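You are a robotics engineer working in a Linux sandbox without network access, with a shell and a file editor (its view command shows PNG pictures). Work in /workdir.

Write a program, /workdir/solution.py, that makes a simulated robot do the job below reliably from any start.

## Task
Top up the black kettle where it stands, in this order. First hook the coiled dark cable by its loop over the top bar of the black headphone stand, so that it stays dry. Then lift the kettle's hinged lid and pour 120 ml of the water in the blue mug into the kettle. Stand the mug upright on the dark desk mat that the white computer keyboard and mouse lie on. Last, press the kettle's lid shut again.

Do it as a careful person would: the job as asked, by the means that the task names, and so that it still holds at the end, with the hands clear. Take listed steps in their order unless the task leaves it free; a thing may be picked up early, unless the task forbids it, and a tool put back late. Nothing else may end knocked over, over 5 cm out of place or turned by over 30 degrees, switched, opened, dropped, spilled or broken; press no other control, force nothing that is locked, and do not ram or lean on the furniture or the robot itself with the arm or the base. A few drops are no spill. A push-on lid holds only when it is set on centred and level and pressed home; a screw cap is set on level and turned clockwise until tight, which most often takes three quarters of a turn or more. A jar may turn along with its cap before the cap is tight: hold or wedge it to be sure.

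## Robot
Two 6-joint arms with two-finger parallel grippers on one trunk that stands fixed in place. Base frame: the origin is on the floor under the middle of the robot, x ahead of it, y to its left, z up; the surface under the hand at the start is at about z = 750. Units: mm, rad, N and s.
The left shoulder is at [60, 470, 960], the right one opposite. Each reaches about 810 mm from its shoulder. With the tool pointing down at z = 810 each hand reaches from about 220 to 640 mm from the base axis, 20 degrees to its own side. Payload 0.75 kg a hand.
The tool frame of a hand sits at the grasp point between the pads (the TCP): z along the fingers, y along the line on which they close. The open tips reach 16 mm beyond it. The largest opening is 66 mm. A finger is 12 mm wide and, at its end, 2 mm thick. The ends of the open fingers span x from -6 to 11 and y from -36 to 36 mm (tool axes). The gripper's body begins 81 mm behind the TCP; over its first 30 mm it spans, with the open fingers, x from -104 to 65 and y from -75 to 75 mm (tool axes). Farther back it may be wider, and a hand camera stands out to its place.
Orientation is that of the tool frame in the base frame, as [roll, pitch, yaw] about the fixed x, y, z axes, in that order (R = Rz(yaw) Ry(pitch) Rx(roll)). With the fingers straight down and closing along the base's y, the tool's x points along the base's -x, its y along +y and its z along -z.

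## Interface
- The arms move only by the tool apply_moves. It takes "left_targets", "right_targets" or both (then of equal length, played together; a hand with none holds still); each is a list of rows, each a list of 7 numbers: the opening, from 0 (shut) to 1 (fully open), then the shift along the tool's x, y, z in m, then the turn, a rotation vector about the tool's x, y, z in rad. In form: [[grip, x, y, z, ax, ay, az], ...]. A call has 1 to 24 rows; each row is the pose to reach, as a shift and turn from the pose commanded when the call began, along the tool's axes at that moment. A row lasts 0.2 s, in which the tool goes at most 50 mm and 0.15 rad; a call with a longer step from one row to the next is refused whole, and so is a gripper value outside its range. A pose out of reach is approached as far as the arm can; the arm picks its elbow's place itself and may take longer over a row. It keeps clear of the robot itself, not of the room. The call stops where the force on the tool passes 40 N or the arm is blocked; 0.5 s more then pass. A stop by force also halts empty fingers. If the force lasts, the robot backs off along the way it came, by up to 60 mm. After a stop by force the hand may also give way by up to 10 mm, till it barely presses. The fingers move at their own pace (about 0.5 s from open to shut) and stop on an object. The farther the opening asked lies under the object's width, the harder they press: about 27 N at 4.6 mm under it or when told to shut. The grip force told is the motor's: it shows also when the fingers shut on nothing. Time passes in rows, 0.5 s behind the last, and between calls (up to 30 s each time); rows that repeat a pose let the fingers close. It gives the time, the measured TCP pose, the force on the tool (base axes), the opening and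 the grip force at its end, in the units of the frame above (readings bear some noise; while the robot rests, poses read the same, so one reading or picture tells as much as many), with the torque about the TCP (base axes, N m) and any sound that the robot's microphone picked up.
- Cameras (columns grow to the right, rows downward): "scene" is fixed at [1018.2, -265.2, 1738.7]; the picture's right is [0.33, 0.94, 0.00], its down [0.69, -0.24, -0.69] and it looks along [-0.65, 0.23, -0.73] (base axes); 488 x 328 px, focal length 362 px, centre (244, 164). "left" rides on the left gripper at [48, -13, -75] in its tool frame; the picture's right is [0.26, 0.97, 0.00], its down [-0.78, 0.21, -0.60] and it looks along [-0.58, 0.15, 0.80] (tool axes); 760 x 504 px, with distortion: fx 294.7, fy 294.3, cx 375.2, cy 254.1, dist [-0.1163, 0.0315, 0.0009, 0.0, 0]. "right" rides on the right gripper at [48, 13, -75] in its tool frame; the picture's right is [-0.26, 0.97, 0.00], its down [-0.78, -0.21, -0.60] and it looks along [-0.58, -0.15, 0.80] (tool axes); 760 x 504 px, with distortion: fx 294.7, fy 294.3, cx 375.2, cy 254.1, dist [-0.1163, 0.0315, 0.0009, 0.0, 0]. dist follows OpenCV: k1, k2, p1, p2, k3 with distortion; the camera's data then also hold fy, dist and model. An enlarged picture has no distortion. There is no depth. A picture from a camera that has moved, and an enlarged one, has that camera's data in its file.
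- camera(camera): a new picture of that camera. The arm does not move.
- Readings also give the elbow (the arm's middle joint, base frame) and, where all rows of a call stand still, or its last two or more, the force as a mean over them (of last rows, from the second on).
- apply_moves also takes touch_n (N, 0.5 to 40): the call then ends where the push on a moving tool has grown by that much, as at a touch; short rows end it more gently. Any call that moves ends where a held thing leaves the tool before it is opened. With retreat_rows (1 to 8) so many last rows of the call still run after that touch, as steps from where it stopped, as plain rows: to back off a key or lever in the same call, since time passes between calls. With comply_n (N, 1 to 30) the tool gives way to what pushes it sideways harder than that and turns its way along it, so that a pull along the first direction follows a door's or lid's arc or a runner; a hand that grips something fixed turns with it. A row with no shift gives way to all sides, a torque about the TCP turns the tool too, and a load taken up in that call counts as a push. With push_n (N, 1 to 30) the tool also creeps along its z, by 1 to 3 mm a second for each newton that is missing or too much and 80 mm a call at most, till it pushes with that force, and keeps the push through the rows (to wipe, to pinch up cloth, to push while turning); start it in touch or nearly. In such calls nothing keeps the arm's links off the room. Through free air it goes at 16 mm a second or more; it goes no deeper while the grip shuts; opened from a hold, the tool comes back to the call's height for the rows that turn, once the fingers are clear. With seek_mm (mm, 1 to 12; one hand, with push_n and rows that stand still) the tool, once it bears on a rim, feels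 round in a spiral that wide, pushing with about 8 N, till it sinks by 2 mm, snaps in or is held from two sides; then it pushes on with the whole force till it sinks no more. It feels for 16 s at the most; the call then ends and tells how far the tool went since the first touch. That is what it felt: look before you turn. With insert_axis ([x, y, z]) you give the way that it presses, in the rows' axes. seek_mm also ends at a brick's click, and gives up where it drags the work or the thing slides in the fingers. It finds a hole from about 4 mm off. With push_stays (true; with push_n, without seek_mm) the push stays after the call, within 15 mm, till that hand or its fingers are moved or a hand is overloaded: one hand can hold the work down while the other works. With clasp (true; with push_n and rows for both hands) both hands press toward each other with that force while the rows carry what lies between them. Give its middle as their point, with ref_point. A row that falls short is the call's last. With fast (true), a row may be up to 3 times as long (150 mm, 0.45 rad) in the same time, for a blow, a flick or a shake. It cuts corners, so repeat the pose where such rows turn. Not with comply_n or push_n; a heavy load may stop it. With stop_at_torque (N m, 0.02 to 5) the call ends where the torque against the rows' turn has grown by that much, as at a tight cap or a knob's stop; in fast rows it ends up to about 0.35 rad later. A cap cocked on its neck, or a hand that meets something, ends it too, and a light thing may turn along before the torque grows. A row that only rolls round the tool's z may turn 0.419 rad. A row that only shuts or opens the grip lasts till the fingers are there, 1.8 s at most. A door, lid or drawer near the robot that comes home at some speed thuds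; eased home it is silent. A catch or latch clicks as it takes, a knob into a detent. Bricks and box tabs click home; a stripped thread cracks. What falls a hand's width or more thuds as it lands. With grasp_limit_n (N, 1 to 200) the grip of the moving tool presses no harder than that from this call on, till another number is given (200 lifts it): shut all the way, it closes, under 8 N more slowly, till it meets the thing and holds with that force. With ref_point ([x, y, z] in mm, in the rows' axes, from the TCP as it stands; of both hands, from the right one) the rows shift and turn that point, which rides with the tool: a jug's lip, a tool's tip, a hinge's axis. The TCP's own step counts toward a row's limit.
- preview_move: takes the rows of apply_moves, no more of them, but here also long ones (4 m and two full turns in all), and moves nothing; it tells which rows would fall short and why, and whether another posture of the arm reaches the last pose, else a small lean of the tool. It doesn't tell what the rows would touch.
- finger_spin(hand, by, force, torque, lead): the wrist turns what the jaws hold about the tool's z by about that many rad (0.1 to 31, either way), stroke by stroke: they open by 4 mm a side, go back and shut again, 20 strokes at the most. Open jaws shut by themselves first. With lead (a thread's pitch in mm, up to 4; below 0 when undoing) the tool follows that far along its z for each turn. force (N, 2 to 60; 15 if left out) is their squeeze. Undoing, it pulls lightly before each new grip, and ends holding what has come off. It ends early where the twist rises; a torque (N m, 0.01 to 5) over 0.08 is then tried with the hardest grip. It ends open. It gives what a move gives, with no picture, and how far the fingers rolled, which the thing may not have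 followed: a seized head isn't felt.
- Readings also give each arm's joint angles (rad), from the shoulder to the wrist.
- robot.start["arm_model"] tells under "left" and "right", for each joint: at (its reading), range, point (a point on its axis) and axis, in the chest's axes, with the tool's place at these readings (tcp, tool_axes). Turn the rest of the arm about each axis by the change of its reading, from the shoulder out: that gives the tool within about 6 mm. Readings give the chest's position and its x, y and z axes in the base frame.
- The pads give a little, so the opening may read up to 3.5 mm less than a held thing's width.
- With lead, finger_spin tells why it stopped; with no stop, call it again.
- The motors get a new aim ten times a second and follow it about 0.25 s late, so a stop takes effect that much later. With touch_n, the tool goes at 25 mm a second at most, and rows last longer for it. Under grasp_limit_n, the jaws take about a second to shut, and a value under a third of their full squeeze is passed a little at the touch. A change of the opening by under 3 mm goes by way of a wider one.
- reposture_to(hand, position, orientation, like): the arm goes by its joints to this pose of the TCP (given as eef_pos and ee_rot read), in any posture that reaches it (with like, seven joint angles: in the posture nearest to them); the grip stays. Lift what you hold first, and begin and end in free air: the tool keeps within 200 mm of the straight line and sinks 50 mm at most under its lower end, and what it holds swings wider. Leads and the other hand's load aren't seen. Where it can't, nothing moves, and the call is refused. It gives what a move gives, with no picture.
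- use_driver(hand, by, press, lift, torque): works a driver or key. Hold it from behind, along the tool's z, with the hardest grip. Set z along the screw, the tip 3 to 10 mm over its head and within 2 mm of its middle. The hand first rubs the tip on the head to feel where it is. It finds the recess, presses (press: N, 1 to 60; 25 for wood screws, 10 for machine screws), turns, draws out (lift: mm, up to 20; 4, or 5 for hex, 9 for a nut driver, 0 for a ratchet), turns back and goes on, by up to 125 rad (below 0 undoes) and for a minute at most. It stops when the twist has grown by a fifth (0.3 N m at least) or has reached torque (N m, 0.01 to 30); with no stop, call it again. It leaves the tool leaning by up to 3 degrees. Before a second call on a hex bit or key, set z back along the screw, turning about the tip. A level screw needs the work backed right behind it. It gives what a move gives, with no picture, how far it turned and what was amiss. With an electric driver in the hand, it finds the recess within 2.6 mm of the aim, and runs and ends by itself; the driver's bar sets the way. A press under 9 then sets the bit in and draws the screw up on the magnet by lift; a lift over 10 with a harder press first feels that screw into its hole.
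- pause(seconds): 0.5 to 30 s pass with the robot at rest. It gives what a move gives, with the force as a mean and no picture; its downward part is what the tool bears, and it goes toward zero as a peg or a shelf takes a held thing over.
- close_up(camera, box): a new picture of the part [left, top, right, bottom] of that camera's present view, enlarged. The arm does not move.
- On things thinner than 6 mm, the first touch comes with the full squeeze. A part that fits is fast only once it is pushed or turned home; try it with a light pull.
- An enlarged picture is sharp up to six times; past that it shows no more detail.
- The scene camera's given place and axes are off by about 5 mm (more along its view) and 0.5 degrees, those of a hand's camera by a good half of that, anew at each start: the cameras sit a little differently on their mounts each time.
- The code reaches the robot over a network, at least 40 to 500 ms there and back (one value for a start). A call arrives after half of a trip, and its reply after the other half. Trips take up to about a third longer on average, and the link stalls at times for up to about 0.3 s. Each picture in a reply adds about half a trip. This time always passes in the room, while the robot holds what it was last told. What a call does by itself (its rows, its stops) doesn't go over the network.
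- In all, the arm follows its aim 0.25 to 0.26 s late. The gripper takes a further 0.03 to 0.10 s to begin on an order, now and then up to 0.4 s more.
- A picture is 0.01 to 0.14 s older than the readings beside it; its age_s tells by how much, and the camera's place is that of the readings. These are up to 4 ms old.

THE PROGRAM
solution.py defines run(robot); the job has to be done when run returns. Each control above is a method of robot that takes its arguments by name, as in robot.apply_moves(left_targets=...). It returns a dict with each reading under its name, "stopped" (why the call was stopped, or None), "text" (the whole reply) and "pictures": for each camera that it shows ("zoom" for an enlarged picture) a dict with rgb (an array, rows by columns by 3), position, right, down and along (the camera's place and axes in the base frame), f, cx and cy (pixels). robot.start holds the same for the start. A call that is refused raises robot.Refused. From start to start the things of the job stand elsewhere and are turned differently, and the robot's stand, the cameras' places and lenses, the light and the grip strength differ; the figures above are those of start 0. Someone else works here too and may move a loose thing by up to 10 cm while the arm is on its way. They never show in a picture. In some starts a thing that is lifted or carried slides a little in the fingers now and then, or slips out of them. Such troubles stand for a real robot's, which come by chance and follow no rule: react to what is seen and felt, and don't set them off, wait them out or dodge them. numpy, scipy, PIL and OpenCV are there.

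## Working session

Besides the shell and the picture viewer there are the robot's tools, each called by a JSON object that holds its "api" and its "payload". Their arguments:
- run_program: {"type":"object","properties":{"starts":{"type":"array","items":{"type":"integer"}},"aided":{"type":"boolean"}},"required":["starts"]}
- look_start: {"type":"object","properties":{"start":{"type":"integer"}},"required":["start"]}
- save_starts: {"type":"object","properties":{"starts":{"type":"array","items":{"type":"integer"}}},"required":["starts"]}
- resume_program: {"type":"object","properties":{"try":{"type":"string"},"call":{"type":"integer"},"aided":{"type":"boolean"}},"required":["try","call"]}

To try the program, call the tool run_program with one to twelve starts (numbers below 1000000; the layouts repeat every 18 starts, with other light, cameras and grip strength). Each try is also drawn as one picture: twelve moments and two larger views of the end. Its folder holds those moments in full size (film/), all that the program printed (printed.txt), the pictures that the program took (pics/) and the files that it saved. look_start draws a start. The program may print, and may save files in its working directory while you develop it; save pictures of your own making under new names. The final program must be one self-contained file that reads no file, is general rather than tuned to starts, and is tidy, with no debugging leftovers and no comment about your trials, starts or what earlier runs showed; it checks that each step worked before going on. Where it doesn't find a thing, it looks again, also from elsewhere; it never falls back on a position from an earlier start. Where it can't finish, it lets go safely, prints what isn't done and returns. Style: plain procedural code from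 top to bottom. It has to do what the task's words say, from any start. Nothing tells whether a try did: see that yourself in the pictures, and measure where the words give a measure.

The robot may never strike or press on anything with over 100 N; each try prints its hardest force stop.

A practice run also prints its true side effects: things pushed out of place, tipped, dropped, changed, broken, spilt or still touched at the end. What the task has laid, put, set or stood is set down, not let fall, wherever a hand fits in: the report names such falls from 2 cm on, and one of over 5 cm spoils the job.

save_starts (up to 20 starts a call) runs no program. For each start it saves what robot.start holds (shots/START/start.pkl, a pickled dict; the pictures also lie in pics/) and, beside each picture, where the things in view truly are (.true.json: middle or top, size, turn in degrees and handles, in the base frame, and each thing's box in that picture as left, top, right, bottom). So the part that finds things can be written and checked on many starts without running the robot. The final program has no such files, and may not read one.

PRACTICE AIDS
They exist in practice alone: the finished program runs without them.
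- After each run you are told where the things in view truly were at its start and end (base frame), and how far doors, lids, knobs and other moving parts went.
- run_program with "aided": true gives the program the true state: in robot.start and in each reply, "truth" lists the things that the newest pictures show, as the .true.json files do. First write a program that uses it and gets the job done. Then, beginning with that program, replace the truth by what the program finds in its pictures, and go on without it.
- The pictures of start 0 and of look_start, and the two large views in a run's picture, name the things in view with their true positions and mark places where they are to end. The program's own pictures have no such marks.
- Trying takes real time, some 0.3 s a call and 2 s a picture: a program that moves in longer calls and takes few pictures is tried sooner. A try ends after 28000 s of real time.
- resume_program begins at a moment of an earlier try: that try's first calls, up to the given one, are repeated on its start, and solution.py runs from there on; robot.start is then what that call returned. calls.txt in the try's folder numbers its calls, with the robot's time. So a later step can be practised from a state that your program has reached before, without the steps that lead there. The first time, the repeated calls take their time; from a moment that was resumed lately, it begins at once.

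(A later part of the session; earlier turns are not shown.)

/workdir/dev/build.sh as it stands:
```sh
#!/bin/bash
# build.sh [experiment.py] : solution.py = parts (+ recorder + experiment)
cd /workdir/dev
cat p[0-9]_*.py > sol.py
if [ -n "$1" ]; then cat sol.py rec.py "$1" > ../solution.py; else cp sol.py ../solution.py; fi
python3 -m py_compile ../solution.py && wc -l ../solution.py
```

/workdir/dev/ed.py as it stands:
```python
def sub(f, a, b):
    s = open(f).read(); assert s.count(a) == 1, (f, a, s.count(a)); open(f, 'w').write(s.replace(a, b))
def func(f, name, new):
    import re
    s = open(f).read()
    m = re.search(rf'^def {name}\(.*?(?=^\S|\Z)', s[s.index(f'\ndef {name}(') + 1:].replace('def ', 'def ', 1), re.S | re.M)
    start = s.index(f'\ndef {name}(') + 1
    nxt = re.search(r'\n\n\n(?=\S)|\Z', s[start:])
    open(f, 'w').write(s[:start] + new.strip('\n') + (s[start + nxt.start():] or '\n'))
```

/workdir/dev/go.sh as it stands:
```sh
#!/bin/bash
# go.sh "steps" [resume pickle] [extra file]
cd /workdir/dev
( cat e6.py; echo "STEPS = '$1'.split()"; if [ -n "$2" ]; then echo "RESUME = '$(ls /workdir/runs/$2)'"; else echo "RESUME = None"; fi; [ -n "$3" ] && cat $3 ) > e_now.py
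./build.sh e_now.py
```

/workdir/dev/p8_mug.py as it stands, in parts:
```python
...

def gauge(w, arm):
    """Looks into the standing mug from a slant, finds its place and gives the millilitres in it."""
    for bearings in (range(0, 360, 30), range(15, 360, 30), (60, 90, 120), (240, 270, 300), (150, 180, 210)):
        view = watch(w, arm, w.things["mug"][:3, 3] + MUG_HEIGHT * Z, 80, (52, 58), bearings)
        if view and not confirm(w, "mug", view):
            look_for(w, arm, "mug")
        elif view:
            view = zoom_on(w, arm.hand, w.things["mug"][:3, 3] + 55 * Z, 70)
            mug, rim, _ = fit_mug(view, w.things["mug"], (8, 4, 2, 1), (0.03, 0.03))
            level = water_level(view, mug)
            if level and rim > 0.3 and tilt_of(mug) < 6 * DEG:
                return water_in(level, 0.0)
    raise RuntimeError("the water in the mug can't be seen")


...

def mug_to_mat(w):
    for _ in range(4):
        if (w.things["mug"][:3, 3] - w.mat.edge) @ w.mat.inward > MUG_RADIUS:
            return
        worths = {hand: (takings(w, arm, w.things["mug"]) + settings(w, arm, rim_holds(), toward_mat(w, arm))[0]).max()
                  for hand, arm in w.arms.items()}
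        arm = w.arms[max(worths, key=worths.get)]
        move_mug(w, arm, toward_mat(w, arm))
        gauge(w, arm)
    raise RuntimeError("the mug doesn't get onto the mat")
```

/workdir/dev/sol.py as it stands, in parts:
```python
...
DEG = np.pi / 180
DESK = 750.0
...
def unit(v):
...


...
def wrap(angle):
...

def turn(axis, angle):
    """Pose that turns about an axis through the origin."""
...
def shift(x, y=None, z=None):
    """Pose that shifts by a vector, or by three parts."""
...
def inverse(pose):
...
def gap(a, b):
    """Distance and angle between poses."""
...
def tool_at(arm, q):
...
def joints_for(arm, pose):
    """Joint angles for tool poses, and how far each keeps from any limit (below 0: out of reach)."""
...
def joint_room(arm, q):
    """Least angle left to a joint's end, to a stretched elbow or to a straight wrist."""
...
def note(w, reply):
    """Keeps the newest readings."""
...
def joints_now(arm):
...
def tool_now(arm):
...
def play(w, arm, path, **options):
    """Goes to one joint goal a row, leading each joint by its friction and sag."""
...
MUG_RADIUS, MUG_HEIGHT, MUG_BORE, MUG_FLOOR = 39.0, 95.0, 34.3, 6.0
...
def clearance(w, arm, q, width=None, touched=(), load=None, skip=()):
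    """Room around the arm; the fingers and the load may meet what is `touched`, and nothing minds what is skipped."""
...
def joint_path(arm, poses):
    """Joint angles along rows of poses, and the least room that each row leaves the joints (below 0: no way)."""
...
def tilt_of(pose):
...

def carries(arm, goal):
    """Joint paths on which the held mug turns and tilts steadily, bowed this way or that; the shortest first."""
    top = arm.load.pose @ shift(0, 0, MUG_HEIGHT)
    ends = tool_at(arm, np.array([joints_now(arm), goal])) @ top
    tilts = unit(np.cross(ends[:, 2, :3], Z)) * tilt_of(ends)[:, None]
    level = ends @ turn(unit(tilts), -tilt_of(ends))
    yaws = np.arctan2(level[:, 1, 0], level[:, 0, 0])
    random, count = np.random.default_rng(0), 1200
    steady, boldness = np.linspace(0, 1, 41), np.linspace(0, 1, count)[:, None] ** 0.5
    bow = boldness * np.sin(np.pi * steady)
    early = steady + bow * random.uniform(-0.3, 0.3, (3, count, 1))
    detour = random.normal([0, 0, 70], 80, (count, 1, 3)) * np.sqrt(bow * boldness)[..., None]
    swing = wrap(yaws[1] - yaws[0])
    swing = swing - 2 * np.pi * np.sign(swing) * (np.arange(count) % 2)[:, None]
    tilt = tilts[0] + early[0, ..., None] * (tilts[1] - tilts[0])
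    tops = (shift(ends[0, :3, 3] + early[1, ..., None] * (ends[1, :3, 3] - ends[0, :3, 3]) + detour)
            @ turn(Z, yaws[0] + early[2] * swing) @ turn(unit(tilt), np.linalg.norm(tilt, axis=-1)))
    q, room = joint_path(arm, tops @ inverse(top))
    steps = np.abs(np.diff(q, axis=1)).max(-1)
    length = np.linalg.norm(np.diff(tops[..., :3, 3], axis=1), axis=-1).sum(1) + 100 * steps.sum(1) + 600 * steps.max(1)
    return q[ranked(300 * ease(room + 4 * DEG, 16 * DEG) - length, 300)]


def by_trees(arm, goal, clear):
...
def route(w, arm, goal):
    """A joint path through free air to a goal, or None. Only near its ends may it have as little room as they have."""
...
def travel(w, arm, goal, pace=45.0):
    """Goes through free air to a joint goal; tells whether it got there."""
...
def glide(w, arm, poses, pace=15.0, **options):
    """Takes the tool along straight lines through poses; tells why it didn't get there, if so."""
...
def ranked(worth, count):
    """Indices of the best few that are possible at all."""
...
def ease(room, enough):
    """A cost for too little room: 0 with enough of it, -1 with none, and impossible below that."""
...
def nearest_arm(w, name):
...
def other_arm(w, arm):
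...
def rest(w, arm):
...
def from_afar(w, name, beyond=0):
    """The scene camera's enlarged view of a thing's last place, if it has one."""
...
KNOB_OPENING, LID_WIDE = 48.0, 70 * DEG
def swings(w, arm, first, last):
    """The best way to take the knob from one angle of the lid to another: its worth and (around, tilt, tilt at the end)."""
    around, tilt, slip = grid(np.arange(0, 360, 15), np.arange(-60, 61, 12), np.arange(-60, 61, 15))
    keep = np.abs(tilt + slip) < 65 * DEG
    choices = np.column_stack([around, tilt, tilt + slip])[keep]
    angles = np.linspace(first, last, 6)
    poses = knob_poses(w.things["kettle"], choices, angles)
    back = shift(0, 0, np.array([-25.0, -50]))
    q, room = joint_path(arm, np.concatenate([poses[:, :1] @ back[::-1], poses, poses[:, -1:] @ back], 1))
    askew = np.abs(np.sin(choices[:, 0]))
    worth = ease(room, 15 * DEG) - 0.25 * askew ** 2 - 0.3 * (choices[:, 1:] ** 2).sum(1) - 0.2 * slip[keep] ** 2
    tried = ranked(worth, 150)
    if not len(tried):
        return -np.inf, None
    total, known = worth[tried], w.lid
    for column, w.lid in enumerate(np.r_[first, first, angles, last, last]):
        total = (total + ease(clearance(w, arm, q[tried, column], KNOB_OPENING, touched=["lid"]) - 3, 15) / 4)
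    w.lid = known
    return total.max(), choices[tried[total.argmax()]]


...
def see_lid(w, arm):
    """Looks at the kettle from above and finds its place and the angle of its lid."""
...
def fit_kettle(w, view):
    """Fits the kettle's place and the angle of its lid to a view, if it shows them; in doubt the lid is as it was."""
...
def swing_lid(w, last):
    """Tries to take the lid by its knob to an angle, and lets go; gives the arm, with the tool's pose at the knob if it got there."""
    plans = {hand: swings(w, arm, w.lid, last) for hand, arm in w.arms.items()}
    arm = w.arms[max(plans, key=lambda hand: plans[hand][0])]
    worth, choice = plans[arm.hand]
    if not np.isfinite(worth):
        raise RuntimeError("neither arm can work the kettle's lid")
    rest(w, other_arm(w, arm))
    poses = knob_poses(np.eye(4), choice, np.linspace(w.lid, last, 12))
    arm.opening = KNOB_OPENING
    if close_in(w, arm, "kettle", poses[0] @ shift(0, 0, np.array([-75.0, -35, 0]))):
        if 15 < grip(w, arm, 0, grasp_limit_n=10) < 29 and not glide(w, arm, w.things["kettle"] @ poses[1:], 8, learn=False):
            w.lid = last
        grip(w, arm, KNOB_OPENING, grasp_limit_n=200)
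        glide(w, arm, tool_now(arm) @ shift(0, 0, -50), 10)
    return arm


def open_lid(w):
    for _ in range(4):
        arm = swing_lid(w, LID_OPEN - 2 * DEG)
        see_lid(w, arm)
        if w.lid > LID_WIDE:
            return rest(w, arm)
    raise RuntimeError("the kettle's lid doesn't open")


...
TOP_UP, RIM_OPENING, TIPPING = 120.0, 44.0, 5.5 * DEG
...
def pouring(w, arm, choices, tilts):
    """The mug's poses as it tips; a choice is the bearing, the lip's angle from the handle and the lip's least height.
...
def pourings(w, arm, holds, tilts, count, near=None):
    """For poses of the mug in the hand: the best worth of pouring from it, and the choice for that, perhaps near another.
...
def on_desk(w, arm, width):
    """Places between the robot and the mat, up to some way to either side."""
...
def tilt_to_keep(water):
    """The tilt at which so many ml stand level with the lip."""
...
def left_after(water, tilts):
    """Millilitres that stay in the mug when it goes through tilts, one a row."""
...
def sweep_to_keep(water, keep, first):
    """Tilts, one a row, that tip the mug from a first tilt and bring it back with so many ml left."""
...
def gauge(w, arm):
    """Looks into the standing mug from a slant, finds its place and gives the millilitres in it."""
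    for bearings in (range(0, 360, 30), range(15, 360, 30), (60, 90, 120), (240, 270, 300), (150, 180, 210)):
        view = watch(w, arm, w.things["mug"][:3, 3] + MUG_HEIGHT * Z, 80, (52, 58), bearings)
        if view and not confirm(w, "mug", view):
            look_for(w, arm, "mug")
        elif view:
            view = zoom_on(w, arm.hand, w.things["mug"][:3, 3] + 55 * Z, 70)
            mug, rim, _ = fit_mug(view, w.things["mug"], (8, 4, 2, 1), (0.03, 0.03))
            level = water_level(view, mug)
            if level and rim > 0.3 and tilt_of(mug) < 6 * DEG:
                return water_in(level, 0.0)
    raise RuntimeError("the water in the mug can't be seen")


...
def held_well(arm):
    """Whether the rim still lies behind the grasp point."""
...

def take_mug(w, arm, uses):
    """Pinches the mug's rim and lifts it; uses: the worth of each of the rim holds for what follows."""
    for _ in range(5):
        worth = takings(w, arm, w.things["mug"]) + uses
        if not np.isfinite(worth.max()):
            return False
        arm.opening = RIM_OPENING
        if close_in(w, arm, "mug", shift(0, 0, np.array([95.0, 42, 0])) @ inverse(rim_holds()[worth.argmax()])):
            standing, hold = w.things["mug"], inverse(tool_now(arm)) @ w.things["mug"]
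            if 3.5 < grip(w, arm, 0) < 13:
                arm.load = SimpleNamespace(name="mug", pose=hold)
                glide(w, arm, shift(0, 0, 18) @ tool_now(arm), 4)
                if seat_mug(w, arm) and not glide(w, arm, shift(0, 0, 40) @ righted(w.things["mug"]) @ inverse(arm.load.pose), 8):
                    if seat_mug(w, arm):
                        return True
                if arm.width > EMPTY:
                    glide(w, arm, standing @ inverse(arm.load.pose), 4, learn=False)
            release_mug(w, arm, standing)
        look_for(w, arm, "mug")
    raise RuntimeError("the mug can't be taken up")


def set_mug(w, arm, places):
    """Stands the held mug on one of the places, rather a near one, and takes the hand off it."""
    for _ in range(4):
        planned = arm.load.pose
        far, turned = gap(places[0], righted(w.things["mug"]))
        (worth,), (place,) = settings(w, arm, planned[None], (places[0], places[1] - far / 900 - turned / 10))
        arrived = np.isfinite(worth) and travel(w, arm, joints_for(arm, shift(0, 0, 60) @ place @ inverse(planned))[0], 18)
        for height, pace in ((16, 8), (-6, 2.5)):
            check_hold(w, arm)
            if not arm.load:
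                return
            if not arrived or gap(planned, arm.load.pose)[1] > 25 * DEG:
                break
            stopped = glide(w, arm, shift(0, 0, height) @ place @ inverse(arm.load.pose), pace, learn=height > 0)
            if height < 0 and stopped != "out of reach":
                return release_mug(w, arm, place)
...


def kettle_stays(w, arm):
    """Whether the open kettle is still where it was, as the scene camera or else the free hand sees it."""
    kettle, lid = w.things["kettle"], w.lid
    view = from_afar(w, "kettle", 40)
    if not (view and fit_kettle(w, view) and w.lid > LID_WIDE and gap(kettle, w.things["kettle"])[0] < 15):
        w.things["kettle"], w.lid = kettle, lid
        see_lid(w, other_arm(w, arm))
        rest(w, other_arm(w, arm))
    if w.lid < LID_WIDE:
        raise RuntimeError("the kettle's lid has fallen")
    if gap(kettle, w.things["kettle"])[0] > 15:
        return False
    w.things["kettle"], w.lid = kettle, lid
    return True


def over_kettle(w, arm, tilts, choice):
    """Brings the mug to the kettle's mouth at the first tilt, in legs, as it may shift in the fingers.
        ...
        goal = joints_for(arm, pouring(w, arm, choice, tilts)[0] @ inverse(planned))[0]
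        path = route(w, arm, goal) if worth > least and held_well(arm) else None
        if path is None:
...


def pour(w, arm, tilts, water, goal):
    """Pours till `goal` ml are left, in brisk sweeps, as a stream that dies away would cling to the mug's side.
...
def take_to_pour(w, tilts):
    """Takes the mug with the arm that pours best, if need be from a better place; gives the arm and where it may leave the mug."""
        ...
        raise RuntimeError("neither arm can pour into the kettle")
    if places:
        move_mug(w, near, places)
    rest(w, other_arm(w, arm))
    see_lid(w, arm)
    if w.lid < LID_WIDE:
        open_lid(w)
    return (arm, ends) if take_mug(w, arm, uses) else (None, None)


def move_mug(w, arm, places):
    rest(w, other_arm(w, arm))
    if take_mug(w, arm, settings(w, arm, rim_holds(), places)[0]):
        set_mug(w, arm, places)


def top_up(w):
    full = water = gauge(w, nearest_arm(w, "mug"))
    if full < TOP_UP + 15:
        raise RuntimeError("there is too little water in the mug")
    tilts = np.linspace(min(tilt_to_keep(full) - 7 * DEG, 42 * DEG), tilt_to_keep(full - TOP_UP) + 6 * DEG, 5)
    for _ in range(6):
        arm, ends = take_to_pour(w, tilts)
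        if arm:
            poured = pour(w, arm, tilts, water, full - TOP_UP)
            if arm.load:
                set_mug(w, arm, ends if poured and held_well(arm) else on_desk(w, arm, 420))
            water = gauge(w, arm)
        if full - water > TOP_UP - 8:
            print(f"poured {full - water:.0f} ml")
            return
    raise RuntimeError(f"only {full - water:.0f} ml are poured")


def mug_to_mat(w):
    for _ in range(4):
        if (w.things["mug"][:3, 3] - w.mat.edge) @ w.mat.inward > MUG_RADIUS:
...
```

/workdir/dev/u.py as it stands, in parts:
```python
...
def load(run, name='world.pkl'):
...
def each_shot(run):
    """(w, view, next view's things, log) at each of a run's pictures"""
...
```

```bash
cd /workdir/dev; cat > x.py <<'E'
from ed import *
func('p4_plan.py', 'carries', '''def carries(arm, goal):
    """Joint paths on which the held mug turns and tilts smoothly, bowed this way or that; the short and upright ones first."""
    top = arm.load.pose @ shift(0, 0, MUG_HEIGHT)
    ends = tool_at(arm, np.array([joints_now(arm), goal])) @ top
    tilts = unit(np.cross(ends[:, 2, :3], Z)) * tilt_of(ends)[:, None]
    level = ends @ turn(unit(tilts), -tilt_of(ends))
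    yaws = np.arctan2(level[:, 1, 0], level[:, 0, 0])
    random, count = np.random.default_rng(0), 1500
    steady, boldness = np.linspace(0, 1, 41), np.linspace(0, 1, count)[:, None] ** 0.5
    bow = boldness * np.sin(np.pi * steady)
    moved, turned = steady + bow * random.uniform(-0.3, 0.3, (2, count, 1))
    delay = random.uniform(0.1, 5, (count, 1)) * (1 if tilt_of(ends[1]) > tilt_of(ends[0]) else -1)
    tilt = tilts[0] + (np.expm1(delay * steady) / np.expm1(delay))[..., None] * (tilts[1] - tilts[0])
    detour = random.normal([0, 0, 70], 80, (count, 1, 3)) * np.sqrt(bow * boldness)[..., None]
    swing = wrap(yaws[1] - yaws[0])
    swing = swing - 2 * np.pi * np.sign(swing) * (np.arange(count) % 2)[:, None]
    tops = (shift(ends[0, :3, 3] + moved[..., None] * (ends[1, :3, 3] - ends[0, :3, 3]) + detour)
            @ turn(Z, yaws[0] + turned * swing) @ turn(unit(tilt), np.linalg.norm(tilt, axis=-1)))
    q, room = joint_path(arm, tops @ inverse(top))
    steps = np.abs(np.diff(q, axis=1)).max(-1)
    length = np.linalg.norm(np.diff(tops[..., :3, 3], axis=1), axis=-1).sum(1) + 100 * steps.sum(1) + 600 * steps.max(1)
    return q[ranked(300 * ease(room + 4 * DEG, 16 * DEG) - length - 700 * tilt_of(tops).mean(1), 400)]
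''')
sub('p8_mug.py', '''            if level and rim > 0.3 and tilt_of(mug) < 6 * DEG:
                return''', '''            if level and rim > 0.3 and tilt_of(mug) < 6 * DEG:
                rest(w, arm)
                return''')
sub('p8_mug.py', '''    if places:
        move_mug(w, near, places)
    rest(w, other_arm(w, arm))
''', '''    if places:
        move_mug(w, near, places)
        rest(w, near)
''')
sub('p8_mug.py', '''def move_mug(w, arm, places):
    rest(w, other_arm(w, arm))
''', '''def move_mug(w, arm, places):
''')
sub('p8_mug.py', '''        arrived = np.isfinite(worth) and travel(w, arm, joints_for(arm, shift(0, 0, 60) @ place @ inverse(planned))[0], 18)
''', '''        arrived = np.isfinite(worth) and travel(w, arm, joints_for(arm, shift(0, 0, 60) @ place @ inverse(planned))[0], 18)
        if not np.isfinite(worth) or attempt > 1:
            places = on_desk(w, arm, 420)
''')
sub('p8_mug.py', '''    for _ in range(4):
        planned = arm.load.pose
        far''', '''    for attempt in range(5):
        planned = arm.load.pose
        far''')
sub('p8_mug.py', '''    """Stands the held mug on one of the places, rather a near one, and takes the hand off it."""''', '''    """Stands the held mug on one of the places, rather a near one, or else anywhere, and takes the hand off it."""''')
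func('p8_mug.py', 'kettle_stays', '''def kettle_stays(w, arm):
    """Whether the kettle is still open and where it was, as the scene camera or else the free hand sees it."""
    def same():
        return gap(kettle, w.things["kettle"])[0] < 15 and w.lid > lid - 12 * DEG
    kettle, lid = w.things["kettle"], w.lid
    view = from_afar(w, "kettle", 40)
    if not (view and fit_kettle(w, view) and same()):
        w.things["kettle"], w.lid = kettle, lid
        see_lid(w, other_arm(w, arm))
        rest(w, other_arm(w, arm))
    if not same():
        return False
    w.things["kettle"], w.lid = kettle, lid
    return True
''')
sub('p8_mug.py', "if worth > least and held_well(arm) else None", "if worth > least and held_well(arm) and w.lid > LID_WIDE else None")
func('p8_mug.py', 'pour', '''def pour(w, arm, tilts, water, wanted):
    """Pours some of the water in brisk sweeps, as a stream that dies away would cling to the mug's side.
    The second sweep makes up for how the mug has shifted during the first. Gives the share of the sweeps that were begun."""
    goal, choice, tools = water - wanted, None, []
    keeps = [goal + wanted / 2, goal] if wanted > 75 else [goal]
    for number, keep in enumerate(keeps):
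        choice = over_kettle(w, arm, tilts, choice)
        if choice is None:
            return number / len(keeps)
        water = left_after(water, [tilt_of(tool @ arm.load.pose) for tool in tools])
        tools = pouring(w, arm, choice, sweep_to_keep(water, keep, tilts[0])) @ inverse(arm.load.pose)
        path, room = joint_path(arm, tools)
        if room < -3 * DEG or glide(w, arm, tools[0], 5):
            return number / len(keeps)
        note(w, w.robot.pause(seconds=1.5))
        if play(w, arm, path[1:]):
            glide(w, arm, tools[0], 30)
            return (number + 1) / len(keeps)
    return 1.0
''')
func('p8_mug.py', 'top_up', '''def top_up(w):
    """What leaves the mug counts as poured only as far as the sweeps account for it."""
    water, poured = gauge(w, nearest_arm(w, "mug")), 0.0
    for _ in range(6):
        wanted, made = TOP_UP - poured, 0.0
        if water < wanted + 15:
            raise RuntimeError("there is too little water in the mug")
        tilts = np.linspace(min(tilt_to_keep(water) - 7 * DEG, 42 * DEG), tilt_to_keep(water - wanted) + 6 * DEG, 5)
        arm, ends = take_to_pour(w, tilts)
        if arm.load:
            made = pour(w, arm, tilts, water, wanted)
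        if arm.load:
            set_mug(w, arm, ends if made == 1 and held_well(arm) else on_desk(w, arm, 420))
        before, water = water, gauge(w, arm)
        poured += min(before - water, made * (wanted + 20))
        if poured > TOP_UP - 8:
            print(f"poured {poured:.0f} ml")
            return
    raise RuntimeError(f"only {poured:.0f} ml are poured")
''')
sub('p8_mug.py', '''    return (arm, ends) if take_mug(w, arm, uses) else (None, None)
''', '''    take_mug(w, arm, uses)
    return arm, ends
''')
sub('p7_lid.py', '''    """Tries to take the lid by its knob to an angle, and lets go; gives the arm, with the tool's pose at the knob if it got there."""
''', '''    """Tries to take the lid by its knob to an angle, and lets go; gives the arm that did it."""
    for arm in w.arms.values():
        rest(w, arm)
''')
sub('p7_lid.py', '''    rest(w, other_arm(w, arm))
    poses = knob''', '''    poses = knob''')
E
python x.py; ./build.sh; cat > t101.py <<'E'
from u import *
import sol
for d in sorted(glob.glob('/workdir/runs/037*') + glob.glob('/workdir/runs/030*')):
    run = os.path.basename(d)
    call = [int(l.split('[')[1].split(']')[0]) for l in open(d + '/trace.txt') if 'pourings 400' in l]
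    if not call: continue
    for w, v, nxt, L in each_shot(run):
        if v.call > call[0] - 2: break
    arm = next(a for a in w.arms.values() if a.load); arm.opening = 0
    w.things['mug'] = tool_now(arm) @ arm.load.pose
    tilts = np.linspace(42, 82, 5) * DEG
    (worth,), (choice,) = pourings(w, arm, arm.load.pose[None], tilts, 400)
    goal = joints_for(arm, pouring(w, arm, choice, tilts)[0] @ inverse(arm.load.pose))[0]
    t0 = time.time(); path = route(w, arm, goal)
    mugs = tool_at(arm, path) @ arm.load.pose; k = np.linspace(0, len(path) - 1, 9).astype(int)
    far = np.hypot(*(mugs[:, :2, 3] - w.things['kettle'][:2, 3]).T)
    print(run, arm.hand[0], len(path), f'{time.time() - t0:.1f}s', ' '.join(f"{far[i]:.0f}/{mugs[i, 2, 3] - DESK:.0f}/{tilt_of(mugs[i]) / DEG:.0f}°" for i in k), f"room {joint_room(arm, path).min() / DEG:.0f} clear {clearance(w, arm, path).min():.0f}")
E
python t101.py
```

```text
1999 ../solution.py
030_start38 l 41 0.2s 197/50/0° 211/67/0° 208/83/1° 200/99/3° 191/116/6° 184/136/10° 177/159/16° 164/186/26° 130/219/42° room 10 clear 30
030_start39 l 41 2.1s 218/41/1° 207/92/1° 185/130/2° 165/162/3° 146/189/4° 129/211/7° 115/229/13° 105/245/23° 111/258/42° room 13 clear 32
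030_start40 l 41 0.3s 359/54/0° 377/63/0° 370/73/1° 353/85/2° 326/101/4° 290/121/8° 244/146/14° 187/177/24° 117/218/42° room 19 clear 21
030_start42 l 41 0.5s 385/58/0° 409/105/2° 395/130/4° 363/152/7° 314/172/11° 249/192/16° 172/212/22° 90/231/31° 84/232/42° room 15 clear 11
030_start44 l 41 0.4s 201/42/0° 223/60/1° 225/74/2° 220/90/4° 208/108/6° 189/129/10° 165/154/17° 137/185/26° 108/219/42° room 13 clear 12
030_start45 l 41 0.1s 305/55/0° 283/71/1° 267/83/3° 249/97/5° 228/115/8° 204/137/12° 177/163/18° 151/194/28° 130/229/42° room 21 clear 33
030_start48 l 49 4.1s 279/44/0° 210/146/6° 154/251/13° 134/355/20° 156/436/26° 90/397/30° 33/350/34° 38/295/38° 83/232/42° room 11 clear 12
030_start49 l 41 1.1s 268/54/0° 247/107/0° 226/136/1° 206/160/2° 186/179/4° 168/195/7° 152/208/13° 137/219/23° 111/217/42° room 13 clear 16
037_start72 r 41 3.4s 191/39/1° 201/135/3° 195/175/5° 179/205/9° 153/229/13° 118/248/18° 78/261/25° 62/265/32° 107/218/42° room 11 clear 11
037_start73 l 41 0.1s 294/51/0° 316/60/0° 313/70/1° 301/82/2° 281/97/4° 253/118/8° 217/142/14° 171/173/24° 112/215/42° room 15 clear 16
037_start74 l 41 0.2s 197/47/1° 191/67/1° 182/84/2° 173/102/4° 163/120/6° 153/140/10° 144/162/16° 137/188/26° 129/220/42° room 22 clear 28
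037_start75 l 41 1.7s 218/44/1° 230/93/1° 219/124/2° 201/152/3° 177/177/5° 146/200/8° 111/222/14° 82/245/25° 104/259/42° room 16 clear 29
037_start76 l 41 0.2s 357/56/0° 341/81/0° 314/100/1° 284/119/3° 253/137/5° 220/154/9° 186/173/15° 151/194/25° 117/219/42° room 15 clear 21
037_start77 l 41 2.5s 194/46/1° 196/116/4° 186/148/8° 168/174/13° 143/198/18° 110/220/24° 72/240/29° 51/254/36° 83/232/42° room 6 clear 12
037_start78 l 41 0.6s 375/59/0° 359/102/1° 331/126/3° 295/147/6° 250/167/9° 194/187/14° 130/207/20° 68/227/29° 84/233/42° room 15 clear 11
037_start79 l 41 1.5s 255/54/0° 250/101/2° 215/141/5° 178/175/8° 143/202/12° 113/223/17° 86/238/23° 68/250/32° 89/257/42° room 8 clear 32
037_start80 l 41 0.5s 201/45/0° 213/79/2° 207/106/3° 197/130/6° 187/151/9° 176/169/13° 164/186/20° 148/203/29° 115/218/42° room 11 clear 19
```

```bash
cd /workdir/dev; cat > x.py <<'E'
from ed import *
sub('p8_mug.py', '''def gauge(w, arm):
    """Looks into the standing mug from a slant, finds its place and gives the millilitres in it."""
''', '''def gauge(w):
    """Looks into the standing mug from a slant, finds its place and gives the millilitres in it."""
    arm = nearest_arm(w, "mug")
    rest(w, other_arm(w, arm))
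''')
sub('p8_mug.py', 'gauge(w, nearest_arm(w, "mug")), 0.0', 'gauge(w), 0.0')
sub('p8_mug.py', 'water, gauge(w, arm)', 'water, gauge(w)')
sub('p8_mug.py', '''        gauge(w, arm)
    raise''', '''        gauge(w)
    raise''')
sub('p8_mug.py', '''def mug_to_mat(w):
    for _ in range(4):''', '''def mug_to_mat(w):
    for _ in range(5):''')
E
python x.py; ./build.sh; cat > t102.py <<'E'
from u import *
n = 0
for d in sorted(glob.glob('/workdir/runs/0*')):
    if not os.path.exists(d + '/log.pkl'): continue
    L = pickle.load(open(d + '/log.pkl', 'rb')); last = {}; n += 1
    for i, (name, kw, r, pics) in enumerate(L):
        widths = [L[j][2].get(h + '_width', 99) for j in range(max(0, i - 3), i + 1) for h in ('left', 'right')]
        for t in r.get('truth', []):
            if 'centre' not in t or t['name'] in ('kettle lid', 'kettle switch'): continue
            p = np.array(t['centre']); k = t['name']
            if k in last and np.linalg.norm(p - last[k][0]) > 15 and abs(p[2] - last[k][0][2]) < 3 and t.get('tilt', 0) < 2:
                held = any(L[j][2].get(h + '_width', 99) < 15 for j in range(last[k][1], i + 1) for h in ('left', 'right'))
                if not held or k not in ('mug', 'coiled cable'): print(os.path.basename(d), i, k, last[k][0], p, t.get('yaw'), last[k][2], 'seen before at', last[k][1])
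            last[k] = p, i, t.get('yaw')
print(n)
E
python t102.py
```

```text
2001 ../solution.py
005_start0 45 coiled cable [ 379. -242.  757.] [ 445. -230.  757.] -179.0 -179.0 seen before at 44
017_start7 45 coiled cable [ 337. -213.  757.] [ 334. -274.  757.] -49.0 -49.0 seen before at 44
023_start0 45 coiled cable [ 379. -242.  757.] [ 459. -220.  757.] -179.0 -179.0 seen before at 44
023_start3 44 coiled cable [ 381. -229.  757.] [ 477. -223.  757.] -1.0 4.0 seen before at 43
024_start9 46 coiled cable [ 246. -202.  757.] [ 314. -135.  757.] 170.0 165.0 seen before at 45
025_start34 43 coiled cable [ 241. -180.  757.] [ 293. -200.  757.] -68.0 -76.0 seen before at 42
025_start35 45 coiled cable [ 302. -253.  757.] [ 305. -190.  757.] 164.0 167.0 seen before at 44
026_start43 45 coiled cable [ 337. -213.  757.] [ 346. -129.  757.] -47.0 -50.0 seen before at 44
037_start72 44 coiled cable [ 379. -242.  757.] [ 346. -283.  757.] -175.0 -179.0 seen before at 43
037_start79 46 coiled cable [ 337. -213.  757.] [ 369. -269.  757.] -48.0 -50.0 seen before at 45
93
```

```bash
cd /workdir/dev; ./go.sh "survey find_things hang_cable open_lid top_up mug_to_mat shut_lid" ""
```

```text
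2107 ../solution.py
```

{"api": "run_program", "payload": {"starts": [81,82,83,84,85,86,87,88,89,90], "aided": true}}

```text
start 81: the program ran to its end; ended at 404 s after 158 calls; force stops 0; side effects: none; picture: runs/038_start81/film.png
truly, at the start (base frame, mm): coiled cable middle [246.0, -202.0, 757.0], turned 165.0 degrees; headphone stand top [393.0, -263.0, 1020.0], turned -89.0 degrees; kettle lid middle [371.0, 38.0, 949.0], turned to -0.0 degrees (shut 0.0, open 82.0); mug middle [353.0, 355.0, 797.0], turned 29.0 degrees; kettle middle [376.0, 10.0, 848.0], turned -79.0 degrees; desk mat middle [666.0, 355.0, 751.0], turned -91.0 degrees; kettle switch middle [286.0, -32.0, 772.0], turned to -0.0 degrees (shut 0.0, open 14.0); headphone stand middle [402.0, -263.0, 890.0], turned -89.0 degrees
truly, at the end (base frame, mm): coiled cable middle [384.0, -265.0, 976.0], turned -118.0 degrees; headphone stand top [393.0, -263.0, 1020.0], turned -89.0 degrees; kettle lid middle [371.0, 37.0, 949.0], turned to -0.0 degrees (shut 0.0, open 82.0); mug middle [563.0, 300.0, 800.0], turned 142.0 degrees; kettle middle [376.0, 10.0, 848.0], turned -79.0 degrees; desk mat middle [666.0, 355.0, 751.0], turned -91.0 degrees; headphone stand middle [402.0, -263.0, 890.0], turned -89.0 degrees
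truly, parts that move: kettle lid turns from 0 (shut) to 82 (open) degrees: -0 at the start, -0 to 82 on the way, -0 at the end; kettle switch turns from 0 (shut) to 14 (open) degrees: -0 at the start, -0 to -0 on the way, 0 at the end; menu key slides from 0 (shut) to 2 (open) mm: -0 at the start, -0 to -0 on the way, -0 at the end; right ctrl key slides from 0 (shut) to 2 (open) mm: -0 at the start, -0 to -0 on the way, -0 at the end; right alt key slides from 0 (shut) to 2 (open) mm: -0 at the start, -0 to -0 on the way, -0 at the end; arrow left key slides from 0 (shut) to 2 (open) mm: -0 at the start, -0 to -0 on the way, -0 at the end; arrow down key slides from 0 (shut) to 2 (open) mm: -0 at the start, -0 to -0 on the way, -0 at the end; arrow right key slides from 0 (shut) to 2 (open) mm: -0 at the start, -0 to -0 on the way, -0 at the end
poured 114 ml

start 82: the program ran to its end; ended at 431 s after 153 calls; force stops 0; side effects: none; picture: runs/038_start82/film.png
truly, at the start (base frame, mm): coiled cable middle [248.0, -232.0, 757.0], turned -54.0 degrees; headphone stand top [423.0, -302.0, 1021.0], turned -90.0 degrees; kettle lid middle [349.0, -30.0, 949.0], turned to -0.0 degrees (shut 0.0, open 82.0); mug middle [302.0, 188.0, 797.0], turned 143.0 degrees; kettle middle [323.0, -20.0, 848.0], turned 159.0 degrees; desk mat middle [666.0, 305.0, 751.0], turned -91.0 degrees; headphone stand middle [435.0, -301.0, 891.0], turned -90.0 degrees; kettle switch middle [335.0, 79.0, 772.0], turned to -0.0 degrees (shut 0.0, open 14.0)
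truly, at the end (base frame, mm): coiled cable middle [423.0, -293.0, 984.0], turned 80.0 degrees; headphone stand top [423.0, -302.0, 1021.0], turned -90.0 degrees; kettle lid middle [347.0, -29.0, 949.0], turned to -0.0 degrees (shut 0.0, open 82.0); mug middle [600.0, 273.0, 800.0], turned -80.0 degrees; kettle middle [321.0, -18.0, 848.0], turned 158.0 degrees; desk mat middle [666.0, 305.0, 751.0], turned -91.0 degrees; headphone stand middle [435.0, -301.0, 891.0], turned -90.0 degrees
truly, parts that move: kettle lid turns from 0 (shut) to 82 (open) degrees: -0 at the start, -0 to 81.8 on the way, -0 at the end; kettle switch turns from 0 (shut) to 14 (open) degrees: -0 at the start, -0 to -0 on the way, 0 at the end; right alt key slides from 0 (shut) to 2 (open) mm: -0 at the start, -0 to -0 on the way, -0 at the end; menu key slides from 0 (shut) to 2 (open) mm: -0 at the start, -0 to -0 on the way, -0 at the end; space key slides from 0 (shut) to 2 (open) mm: -0 at the start, -0 to -0 on the way, -0 at the end; right ctrl key slides from 0 (shut) to 2 (open) mm: -0 at the start, -0 to -0 on the way, -0 at the end; number pad comma key slides from 0 (shut) to 2 (open) mm: -0 at the start, -0 to -0 on the way, -0 at the end; number pad point key slides from 0 (shut) to 2 (open) mm: -0 at the start, -0 to -0 on the way, -0 at the end
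poured 120 ml

start 83: the program ran to its end; ended at 460 s after 170 calls; force stops 0; side effects: none; picture: runs/038_start83/film.png
truly, at the start (base frame, mm): coiled cable middle [248.0, -399.0, 757.0], turned 78.0 degrees; headphone stand top [409.0, -454.0, 1020.0], turned 160.0 degrees; kettle lid middle [338.0, -107.0, 949.0], turned to -0.0 degrees (shut 0.0, open 82.0); mug middle [290.0, 103.0, 797.0], turned 55.0 degrees; kettle middle [322.0, -131.0, 848.0], turned -122.0 degrees; desk mat middle [666.0, 255.0, 751.0], turned -91.0 degrees; headphone stand middle [406.0, -462.0, 890.0], turned 160.0 degrees; kettle switch middle [228.0, -99.0, 772.0], turned to -0.0 degrees (shut 0.0, open 14.0)
truly, at the end (base frame, mm): coiled cable middle [414.0, -444.0, 976.0], turned -61.0 degrees; headphone stand top [409.0, -455.0, 1020.0], turned 161.0 degrees; kettle lid middle [337.0, -108.0, 949.0], turned to -0.0 degrees (shut 0.0, open 82.0); mug middle [561.0, 276.0, 800.0], turned 141.0 degrees; kettle middle [322.0, -131.0, 848.0], turned -123.0 degrees; desk mat middle [666.0, 255.0, 751.0], turned -91.0 degrees; kettle switch middle [227.0, -99.0, 772.0], turned to 0.0 degrees (shut 0.0, open 14.0)
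truly, parts that move: kettle lid turns from 0 (shut) to 82 (open) degrees: -0 at the start, -0 to 81.9 on the way, -0 at the end; kettle switch turns from 0 (shut) to 14 (open) degrees: -0 at the start, -0 to -0 on the way, 0 at the end; space key slides from 0 (shut) to 2 (open) mm: -0 at the start, -0 to -0 on the way, -0 at the end; right alt key slides from 0 (shut) to 2 (open) mm: -0 at the start, -0 to -0 on the way, -0 at the end; fn key slides from 0 (shut) to 2 (open) mm: -0 at the start, -0 to -0 on the way, -0 at the end; alt key slides from 0 (shut) to 2 (open) mm: -0 at the start, -0 to -0 on the way, -0 at the end; number pad zero key slides from 0 (shut) to 2 (open) mm: -0 at the start, -0 to -0 on the way, -0 at the end; number pad point key slides from 0 (shut) to 2 (open) mm: -0 at the start, -0 to -0 on the way, -0 at the end
poured 130 ml

start 84: the program ran to its end; ended at 455 s after 158 calls; force stops 0; side effects: none; picture: runs/038_start84/film.png
truly, at the start (base frame, mm): coiled cable middle [256.0, -280.0, 757.0], turned -4.0 degrees; headphone stand top [415.0, -457.0, 1020.0], turned 156.0 degrees; kettle lid middle [309.0, -57.0, 949.0], turned to -0.0 degrees (shut 0.0, open 82.0); mug middle [406.0, 187.0, 797.0], turned -160.0 degrees; kettle middle [329.0, -38.0, 848.0], turned 45.0 degrees; desk mat middle [666.0, 255.0, 751.0], turned -91.0 degrees; kettle switch middle [415.0, -88.0, 772.0], turned to -0.0 degrees (shut 0.0, open 14.0); headphone stand middle [411.0, -465.0, 890.0], turned 156.0 degrees
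truly, at the end (base frame, mm): coiled cable middle [418.0, -443.0, 977.0], turned 172.0 degrees; headphone stand top [415.0, -457.0, 1020.0], turned 156.0 degrees; kettle lid middle [310.0, -54.0, 949.0], turned to -0.0 degrees (shut 0.0, open 82.0); mug middle [561.0, 272.0, 800.0], turned -157.0 degrees; kettle middle [330.0, -34.0, 848.0], turned 47.0 degrees; desk mat middle [666.0, 255.0, 751.0], turned -91.0 degrees
truly, parts that move: kettle lid turns from 0 (shut) to 82 (open) degrees: -0 at the start, -0 to 81.8 on the way, -0 at the end; kettle switch turns from 0 (shut) to 14 (open) degrees: -0 at the start, -0 to -0 on the way, 0 at the end; number pad comma key slides from 0 (shut) to 2 (open) mm: -0 at the start, -0 to -0 on the way, -0 at the end; number pad point key slides from 0 (shut) to 2 (open) mm: -0 at the start, -0 to -0 on the way, -0 at the end; number pad zero key slides from 0 (shut) to 2 (open) mm: -0 at the start, -0 to -0 on the way, -0 at the end; arrow right key slides from 0 (shut) to 2 (open) mm: -0 at the start, -0 to -0 on the way, -0 at the end; number pad ok key slides from 0 (shut) to 2 (open) mm: -0 at the start, -0 to -0 on the way, -0 at the end; number pad three key slides from 0 (shut) to 2 (open) mm: -0 at the start, -0 to -0 on the way, -0 at the end
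poured 114 ml

start 85: the program ran to its end; ended at 381 s after 154 calls; force stops 0; side effects: none; picture: runs/038_start85/film.png
truly, at the start (base frame, mm): coiled cable middle [304.0, -214.0, 757.0], turned 97.0 degrees; headphone stand top [462.0, -352.0, 1020.0], turned -90.0 degrees; kettle lid middle [355.0, 8.0, 949.0], turned to -0.0 degrees (shut 0.0, open 82.0); mug middle [308.0, 275.0, 797.0], turned 9.0 degrees; kettle middle [382.0, -2.0, 848.0], turned -20.0 degrees; desk mat middle [716.0, 355.0, 751.0], turned -91.0 degrees; kettle switch middle [372.0, -101.0, 772.0], turned to -0.0 degrees (shut 0.0, open 14.0); headphone stand middle [471.0, -352.0, 890.0], turned -90.0 degrees
truly, at the end (base frame, mm): coiled cable middle [459.0, -354.0, 977.0], turned -91.0 degrees; headphone stand top [462.0, -352.0, 1020.0], turned -90.0 degrees; kettle lid middle [355.0, 8.0, 949.0], turned to -0.0 degrees (shut 0.0, open 82.0); mug middle [621.0, 391.0, 800.0], turned 121.0 degrees; kettle middle [381.0, -1.0, 848.0], turned -18.0 degrees; desk mat middle [716.0, 355.0, 751.0], turned -91.0 degrees
truly, parts that move: kettle lid turns from 0 (shut) to 82 (open) degrees: -0 at the start, -0 to 81.8 on the way, -0 at the end; kettle switch turns from 0 (shut) to 14 (open) degrees: -0 at the start, -0 to -0 on the way, 0 at the end; arrow left key slides from 0 (shut) to 2 (open) mm: -0 at the start, -0 to -0 on the way, -0 at the end; arrow down key slides from 0 (shut) to 2 (open) mm: -0 at the start, -0 to -0 on the way, -0 at the end; arrow right key slides from 0 (shut) to 2 (open) mm: -0 at the start, -0 to -0 on the way, -0 at the end; right ctrl key slides from 0 (shut) to 2 (open) mm: -0 at the start, -0 to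 -0 on the way, -0 at the end; menu key slides from 0 (shut) to 2 (open) mm: -0 at the start, -0 to -0 on the way, -0 at the end; number pad zero key slides from 0 (shut) to 2 (open) mm: -0 at the start, -0 to -0 on the way, -0 at the end
poured 118 ml

start 86: the program ran to its end; ended at 668 s after 280 calls; force stops 0; side effects: none; picture: runs/038_start86/film.png
truly, at the start (base frame, mm): coiled cable middle [259.0, -167.0, 757.0], turned -48.0 degrees; headphone stand top [404.0, -349.0, 1020.0], turned -137.0 degrees; kettle lid middle [390.0, 35.0, 949.0], turned to -0.0 degrees (shut 0.0, open 82.0); mug middle [336.0, 344.0, 797.0], turned 31.0 degrees; kettle middle [362.0, 32.0, 848.0], turned -172.0 degrees; desk mat middle [666.0, 355.0, 751.0], turned -91.0 degrees; kettle switch middle [325.0, 124.0, 772.0], turned to -0.0 degrees (shut 0.0, open 14.0); headphone stand middle [410.0, -355.0, 890.0], turned -137.0 degrees
truly, at the end (base frame, mm): coiled cable middle [395.0, -344.0, 977.0], turned -139.0 degrees; headphone stand top [404.0, -349.0, 1020.0], turned -137.0 degrees; kettle lid middle [388.0, 35.0, 949.0], turned to -0.0 degrees (shut 0.0, open 82.0); mug middle [581.0, 266.0, 800.0], turned 140.0 degrees; kettle middle [361.0, 32.0, 848.0], turned -173.0 degrees; desk mat middle [666.0, 355.0, 751.0], turned -91.0 degrees; headphone stand middle [410.0, -355.0, 890.0], turned -137.0 degrees
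truly, parts that move: kettle lid turns from 0 (shut) to 82 (open) degrees: -0 at the start, -0 to 82 on the way, -0 at the end; kettle switch turns from 0 (shut) to 14 (open) degrees: -0 at the start, -0 to -0 on the way, 0 at the end; menu key slides from 0 (shut) to 2 (open) mm: -0 at the start, -0 to -0 on the way, -0 at the end; right ctrl key slides from 0 (shut) to 2 (open) mm: -0 at the start, -0 to -0 on the way, -0 at the end; right alt key slides from 0 (shut) to 2 (open) mm: -0 at the start, -0 to -0 on the way, -0 at the end; arrow left key slides from 0 (shut) to 2 (open) mm: -0 at the start, -0 to -0 on the way, -0 at the end; arrow down key slides from 0 (shut) to 2 (open) mm: -0 at the start, -0 to -0 on the way, -0 at the end; arrow right key slides from 0 (shut) to 2 (open) mm: -0 at the start, -0 to -0 on the way, -0 at the end
poured 116 ml

start 87: the program ran to its end; ended at 462 s after 155 calls; force stops 0; side effects: none; picture: runs/038_start87/film.png
truly, at the start (base frame, mm): coiled cable middle [265.0, -53.0, 757.0], turned -128.0 degrees; headphone stand top [370.0, -277.0, 1020.0], turned 37.0 degrees; kettle lid middle [421.0, 7.0, 949.0], turned to -0.0 degrees (shut 0.0, open 82.0); mug middle [356.0, 237.0, 797.0], turned -107.0 degrees; kettle middle [420.0, -21.0, 848.0], turned -90.0 degrees; desk mat middle [666.0, 355.0, 751.0], turned -91.0 degrees; kettle switch middle [323.0, -45.0, 772.0], turned to -0.0 degrees (shut 0.0, open 14.0); headphone stand middle [365.0, -270.0, 890.0], turned 37.0 degrees
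truly, at the end (base frame, mm): coiled cable middle [369.0, -290.0, 982.0], turned -144.0 degrees; headphone stand top [370.0, -277.0, 1020.0], turned 37.0 degrees; kettle lid middle [419.0, 1.0, 949.0], turned to -0.0 degrees (shut 0.0, open 82.0); mug middle [595.0, 286.0, 800.0], turned 3.0 degrees; kettle middle [419.0, -27.0, 848.0], turned -88.0 degrees; desk mat middle [666.0, 355.0, 751.0], turned -91.0 degrees; headphone stand middle [365.0, -270.0, 890.0], turned 37.0 degrees
truly, parts that move: kettle lid turns from 0 (shut) to 82 (open) degrees: -0 at the start, -0 to 82 on the way, -0 at the end; kettle switch turns from 0 (shut) to 14 (open) degrees: -0 at the start, -0 to -0 on the way, 0 at the end; menu key slides from 0 (shut) to 2 (open) mm: -0 at the start, -0 to -0 on the way, -0 at the end; right ctrl key slides from 0 (shut) to 2 (open) mm: -0 at the start, -0 to -0 on the way, -0 at the end; right alt key slides from 0 (shut) to 2 (open) mm: -0 at the start, -0 to -0 on the way, -0 at the end; arrow left key slides from 0 (shut) to 2 (open) mm: -0 at the start, -0 to -0 on the way, -0 at the end; arrow down key slides from 0 (shut) to 2 (open) mm: -0 at the start, -0 to -0 on the way, -0 at the end; space key slides from 0 (shut) to 2 (open) mm: -0 at the start, -0 to -0 on the way, -0 at the end
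poured 120 ml

start 88: the program ran to its end; ended at 492 s after 205 calls; force stops 0; side effects: none; picture: runs/038_start88/film.png
truly, at the start (base frame, mm): coiled cable middle [241.0, -180.0, 757.0], turned -76.0 degrees; headphone stand top [423.0, -252.0, 1021.0], turned -90.0 degrees; kettle lid middle [362.0, 71.0, 949.0], turned to -0.0 degrees (shut 0.0, open 82.0); mug middle [385.0, 340.0, 797.0], turned -28.0 degrees; kettle middle [334.0, 65.0, 848.0], turned -167.0 degrees; desk mat middle [666.0, 355.0, 751.0], turned -91.0 degrees; kettle switch middle [289.0, 153.0, 772.0], turned to -0.0 degrees (shut 0.0, open 14.0); headphone stand middle [435.0, -251.0, 891.0], turned -90.0 degrees
truly, at the end (base frame, mm): coiled cable middle [427.0, -249.0, 978.0], turned 97.0 degrees; headphone stand top [423.0, -252.0, 1021.0], turned -90.0 degrees; kettle lid middle [361.0, 71.0, 949.0], turned to -0.0 degrees (shut 0.0, open 82.0); mug middle [580.0, 293.0, 800.0], turned 140.0 degrees; kettle middle [334.0, 65.0, 848.0], turned -167.0 degrees; desk mat middle [666.0, 355.0, 751.0], turned -91.0 degrees; kettle switch middle [288.0, 153.0, 772.0], turned to 0.0 degrees (shut 0.0, open 14.0)
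truly, parts that move: kettle lid turns from 0 (shut) to 82 (open) degrees: -0 at the start, -0 to 82 on the way, -0 at the end; kettle switch turns from 0 (shut) to 14 (open) degrees: -0 at the start, -0 to -0 on the way, 0 at the end; menu key slides from 0 (shut) to 2 (open) mm: -0 at the start, -0 to -0 on the way, -0 at the end; right ctrl key slides from 0 (shut) to 2 (open) mm: -0 at the start, -0 to -0 on the way, -0 at the end; right alt key slides from 0 (shut) to 2 (open) mm: -0 at the start, -0 to -0 on the way, -0 at the end; arrow left key slides from 0 (shut) to 2 (open) mm: -0 at the start, -0 to -0 on the way, -0 at the end; arrow down key slides from 0 (shut) to 2 (open) mm: -0 at the start, -0 to -0 on the way, -0 at the end; space key slides from 0 (shut) to 2 (open) mm: -0 at the start, -0 to -0 on the way, -0 at the end
poured 117 ml

start 89: the program ran to its end; ended at 481 s after 197 calls; force stops 0; side effects: none; picture: runs/038_start89/film.png
truly, at the start (base frame, mm): coiled cable middle [302.0, -253.0, 757.0], turned 167.0 degrees; headphone stand top [428.0, -384.0, 1020.0], turned 170.0 degrees; kettle lid middle [353.0, -51.0, 949.0], turned to -0.0 degrees (shut 0.0, open 82.0); mug middle [375.0, 329.0, 797.0], turned 71.0 degrees; kettle middle [345.0, -24.0, 848.0], turned 106.0 degrees; desk mat middle [666.0, 305.0, 751.0], turned -91.0 degrees; kettle switch middle [432.0, 26.0, 772.0], turned to -0.0 degrees (shut 0.0, open 14.0); headphone stand middle [426.0, -393.0, 890.0], turned 170.0 degrees
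truly, at the end (base frame, mm): coiled cable middle [427.0, -375.0, 976.0], turned -173.0 degrees; headphone stand top [428.0, -384.0, 1020.0], turned 170.0 degrees; kettle lid middle [352.0, -51.0, 949.0], turned to -0.0 degrees (shut 0.0, open 82.0); mug middle [573.0, -84.0, 800.0], turned 19.0 degrees; kettle middle [345.0, -24.0, 848.0], turned 106.0 degrees; desk mat middle [666.0, 305.0, 751.0], turned -91.0 degrees; headphone stand middle [426.0, -393.0, 890.0], turned 170.0 degrees
truly, parts that move: kettle lid turns from 0 (shut) to 82 (open) degrees: -0 at the start, -0 to 82 on the way, -0 at the end; kettle switch turns from 0 (shut) to 14 (open) degrees: -0 at the start, -0 to -0 on the way, 0 at the end; right alt key slides from 0 (shut) to 2 (open) mm: -0 at the start, -0 to -0 on the way, -0 at the end; menu key slides from 0 (shut) to 2 (open) mm: -0 at the start, -0 to -0 on the way, -0 at the end; space key slides from 0 (shut) to 2 (open) mm: -0 at the start, -0 to -0 on the way, -0 at the end; right ctrl key slides from 0 (shut) to 2 (open) mm: -0 at the start, -0 to -0 on the way, -0 at the end; alt key slides from 0 (shut) to 2 (open) mm: -0 at the start, -0 to -0 on the way, -0 at the end; arrow left key slides from 0 (shut) to 2 (open) mm: -0 at the start, -0 to -0 on the way, -0 at the end
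poured 119 ml

start 90: the program ran to its end; ended at 518 s after 213 calls; force stops 0; side effects: none; picture: runs/038_start90/film.png
truly, at the start (base frame, mm): coiled cable middle [379.0, -242.0, 757.0], turned -179.0 degrees; headphone stand top [398.0, -406.0, 1020.0], turned -55.0 degrees; kettle lid middle [433.0, -68.0, 949.0], turned to -0.0 degrees (shut 0.0, open 82.0); mug middle [370.0, 230.0, 797.0], turned -116.0 degrees; kettle middle [426.0, -41.0, 848.0], turned 105.0 degrees; desk mat middle [716.0, 305.0, 751.0], turned -91.0 degrees; headphone stand middle [405.0, -401.0, 890.0], turned -55.0 degrees
truly, at the end (base frame, mm): coiled cable middle [394.0, -407.0, 976.0], turned 81.0 degrees; headphone stand top [398.0, -406.0, 1020.0], turned -55.0 degrees; kettle lid middle [432.0, -68.0, 949.0], turned to -0.0 degrees (shut 0.0, open 82.0); mug middle [639.0, 308.0, 800.0], turned -64.0 degrees; kettle middle [425.0, -41.0, 848.0], turned 104.0 degrees; desk mat middle [716.0, 305.0, 751.0], turned -91.0 degrees; headphone stand middle [405.0, -401.0, 890.0], turned -55.0 degrees
truly, parts that move: kettle lid turns from 0 (shut) to 82 (open) degrees: -0 at the start, -0 to 82 on the way, -0 at the end; kettle switch turns from 0 (shut) to 14 (open) degrees: -0 at the start, -0 to -0 on the way, 0 at the end; mouse button slides from 0 (shut) to 1 (open) mm: -0 at the start, -0 to -0 on the way, -0 at the end; number pad zero key slides from 0 (shut) to 2 (open) mm: -0 at the start, -0 to -0 on the way, -0 at the end; right ctrl key slides from 0 (shut) to 2 (open) mm: -0 at the start, -0 to -0 on the way, -0 at the end; number pad point key slides from 0 (shut) to 2 (open) mm: -0 at the start, -0 to -0 on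 the way, -0 at the end; menu key slides from 0 (shut) to 2 (open) mm: -0 at the start, -0 to -0 on the way, -0 at the end; number pad comma key slides from 0 (shut) to 2 (open) mm: -0 at the start, -0 to -0 on the way, -0 at the end
poured 123 ml
```

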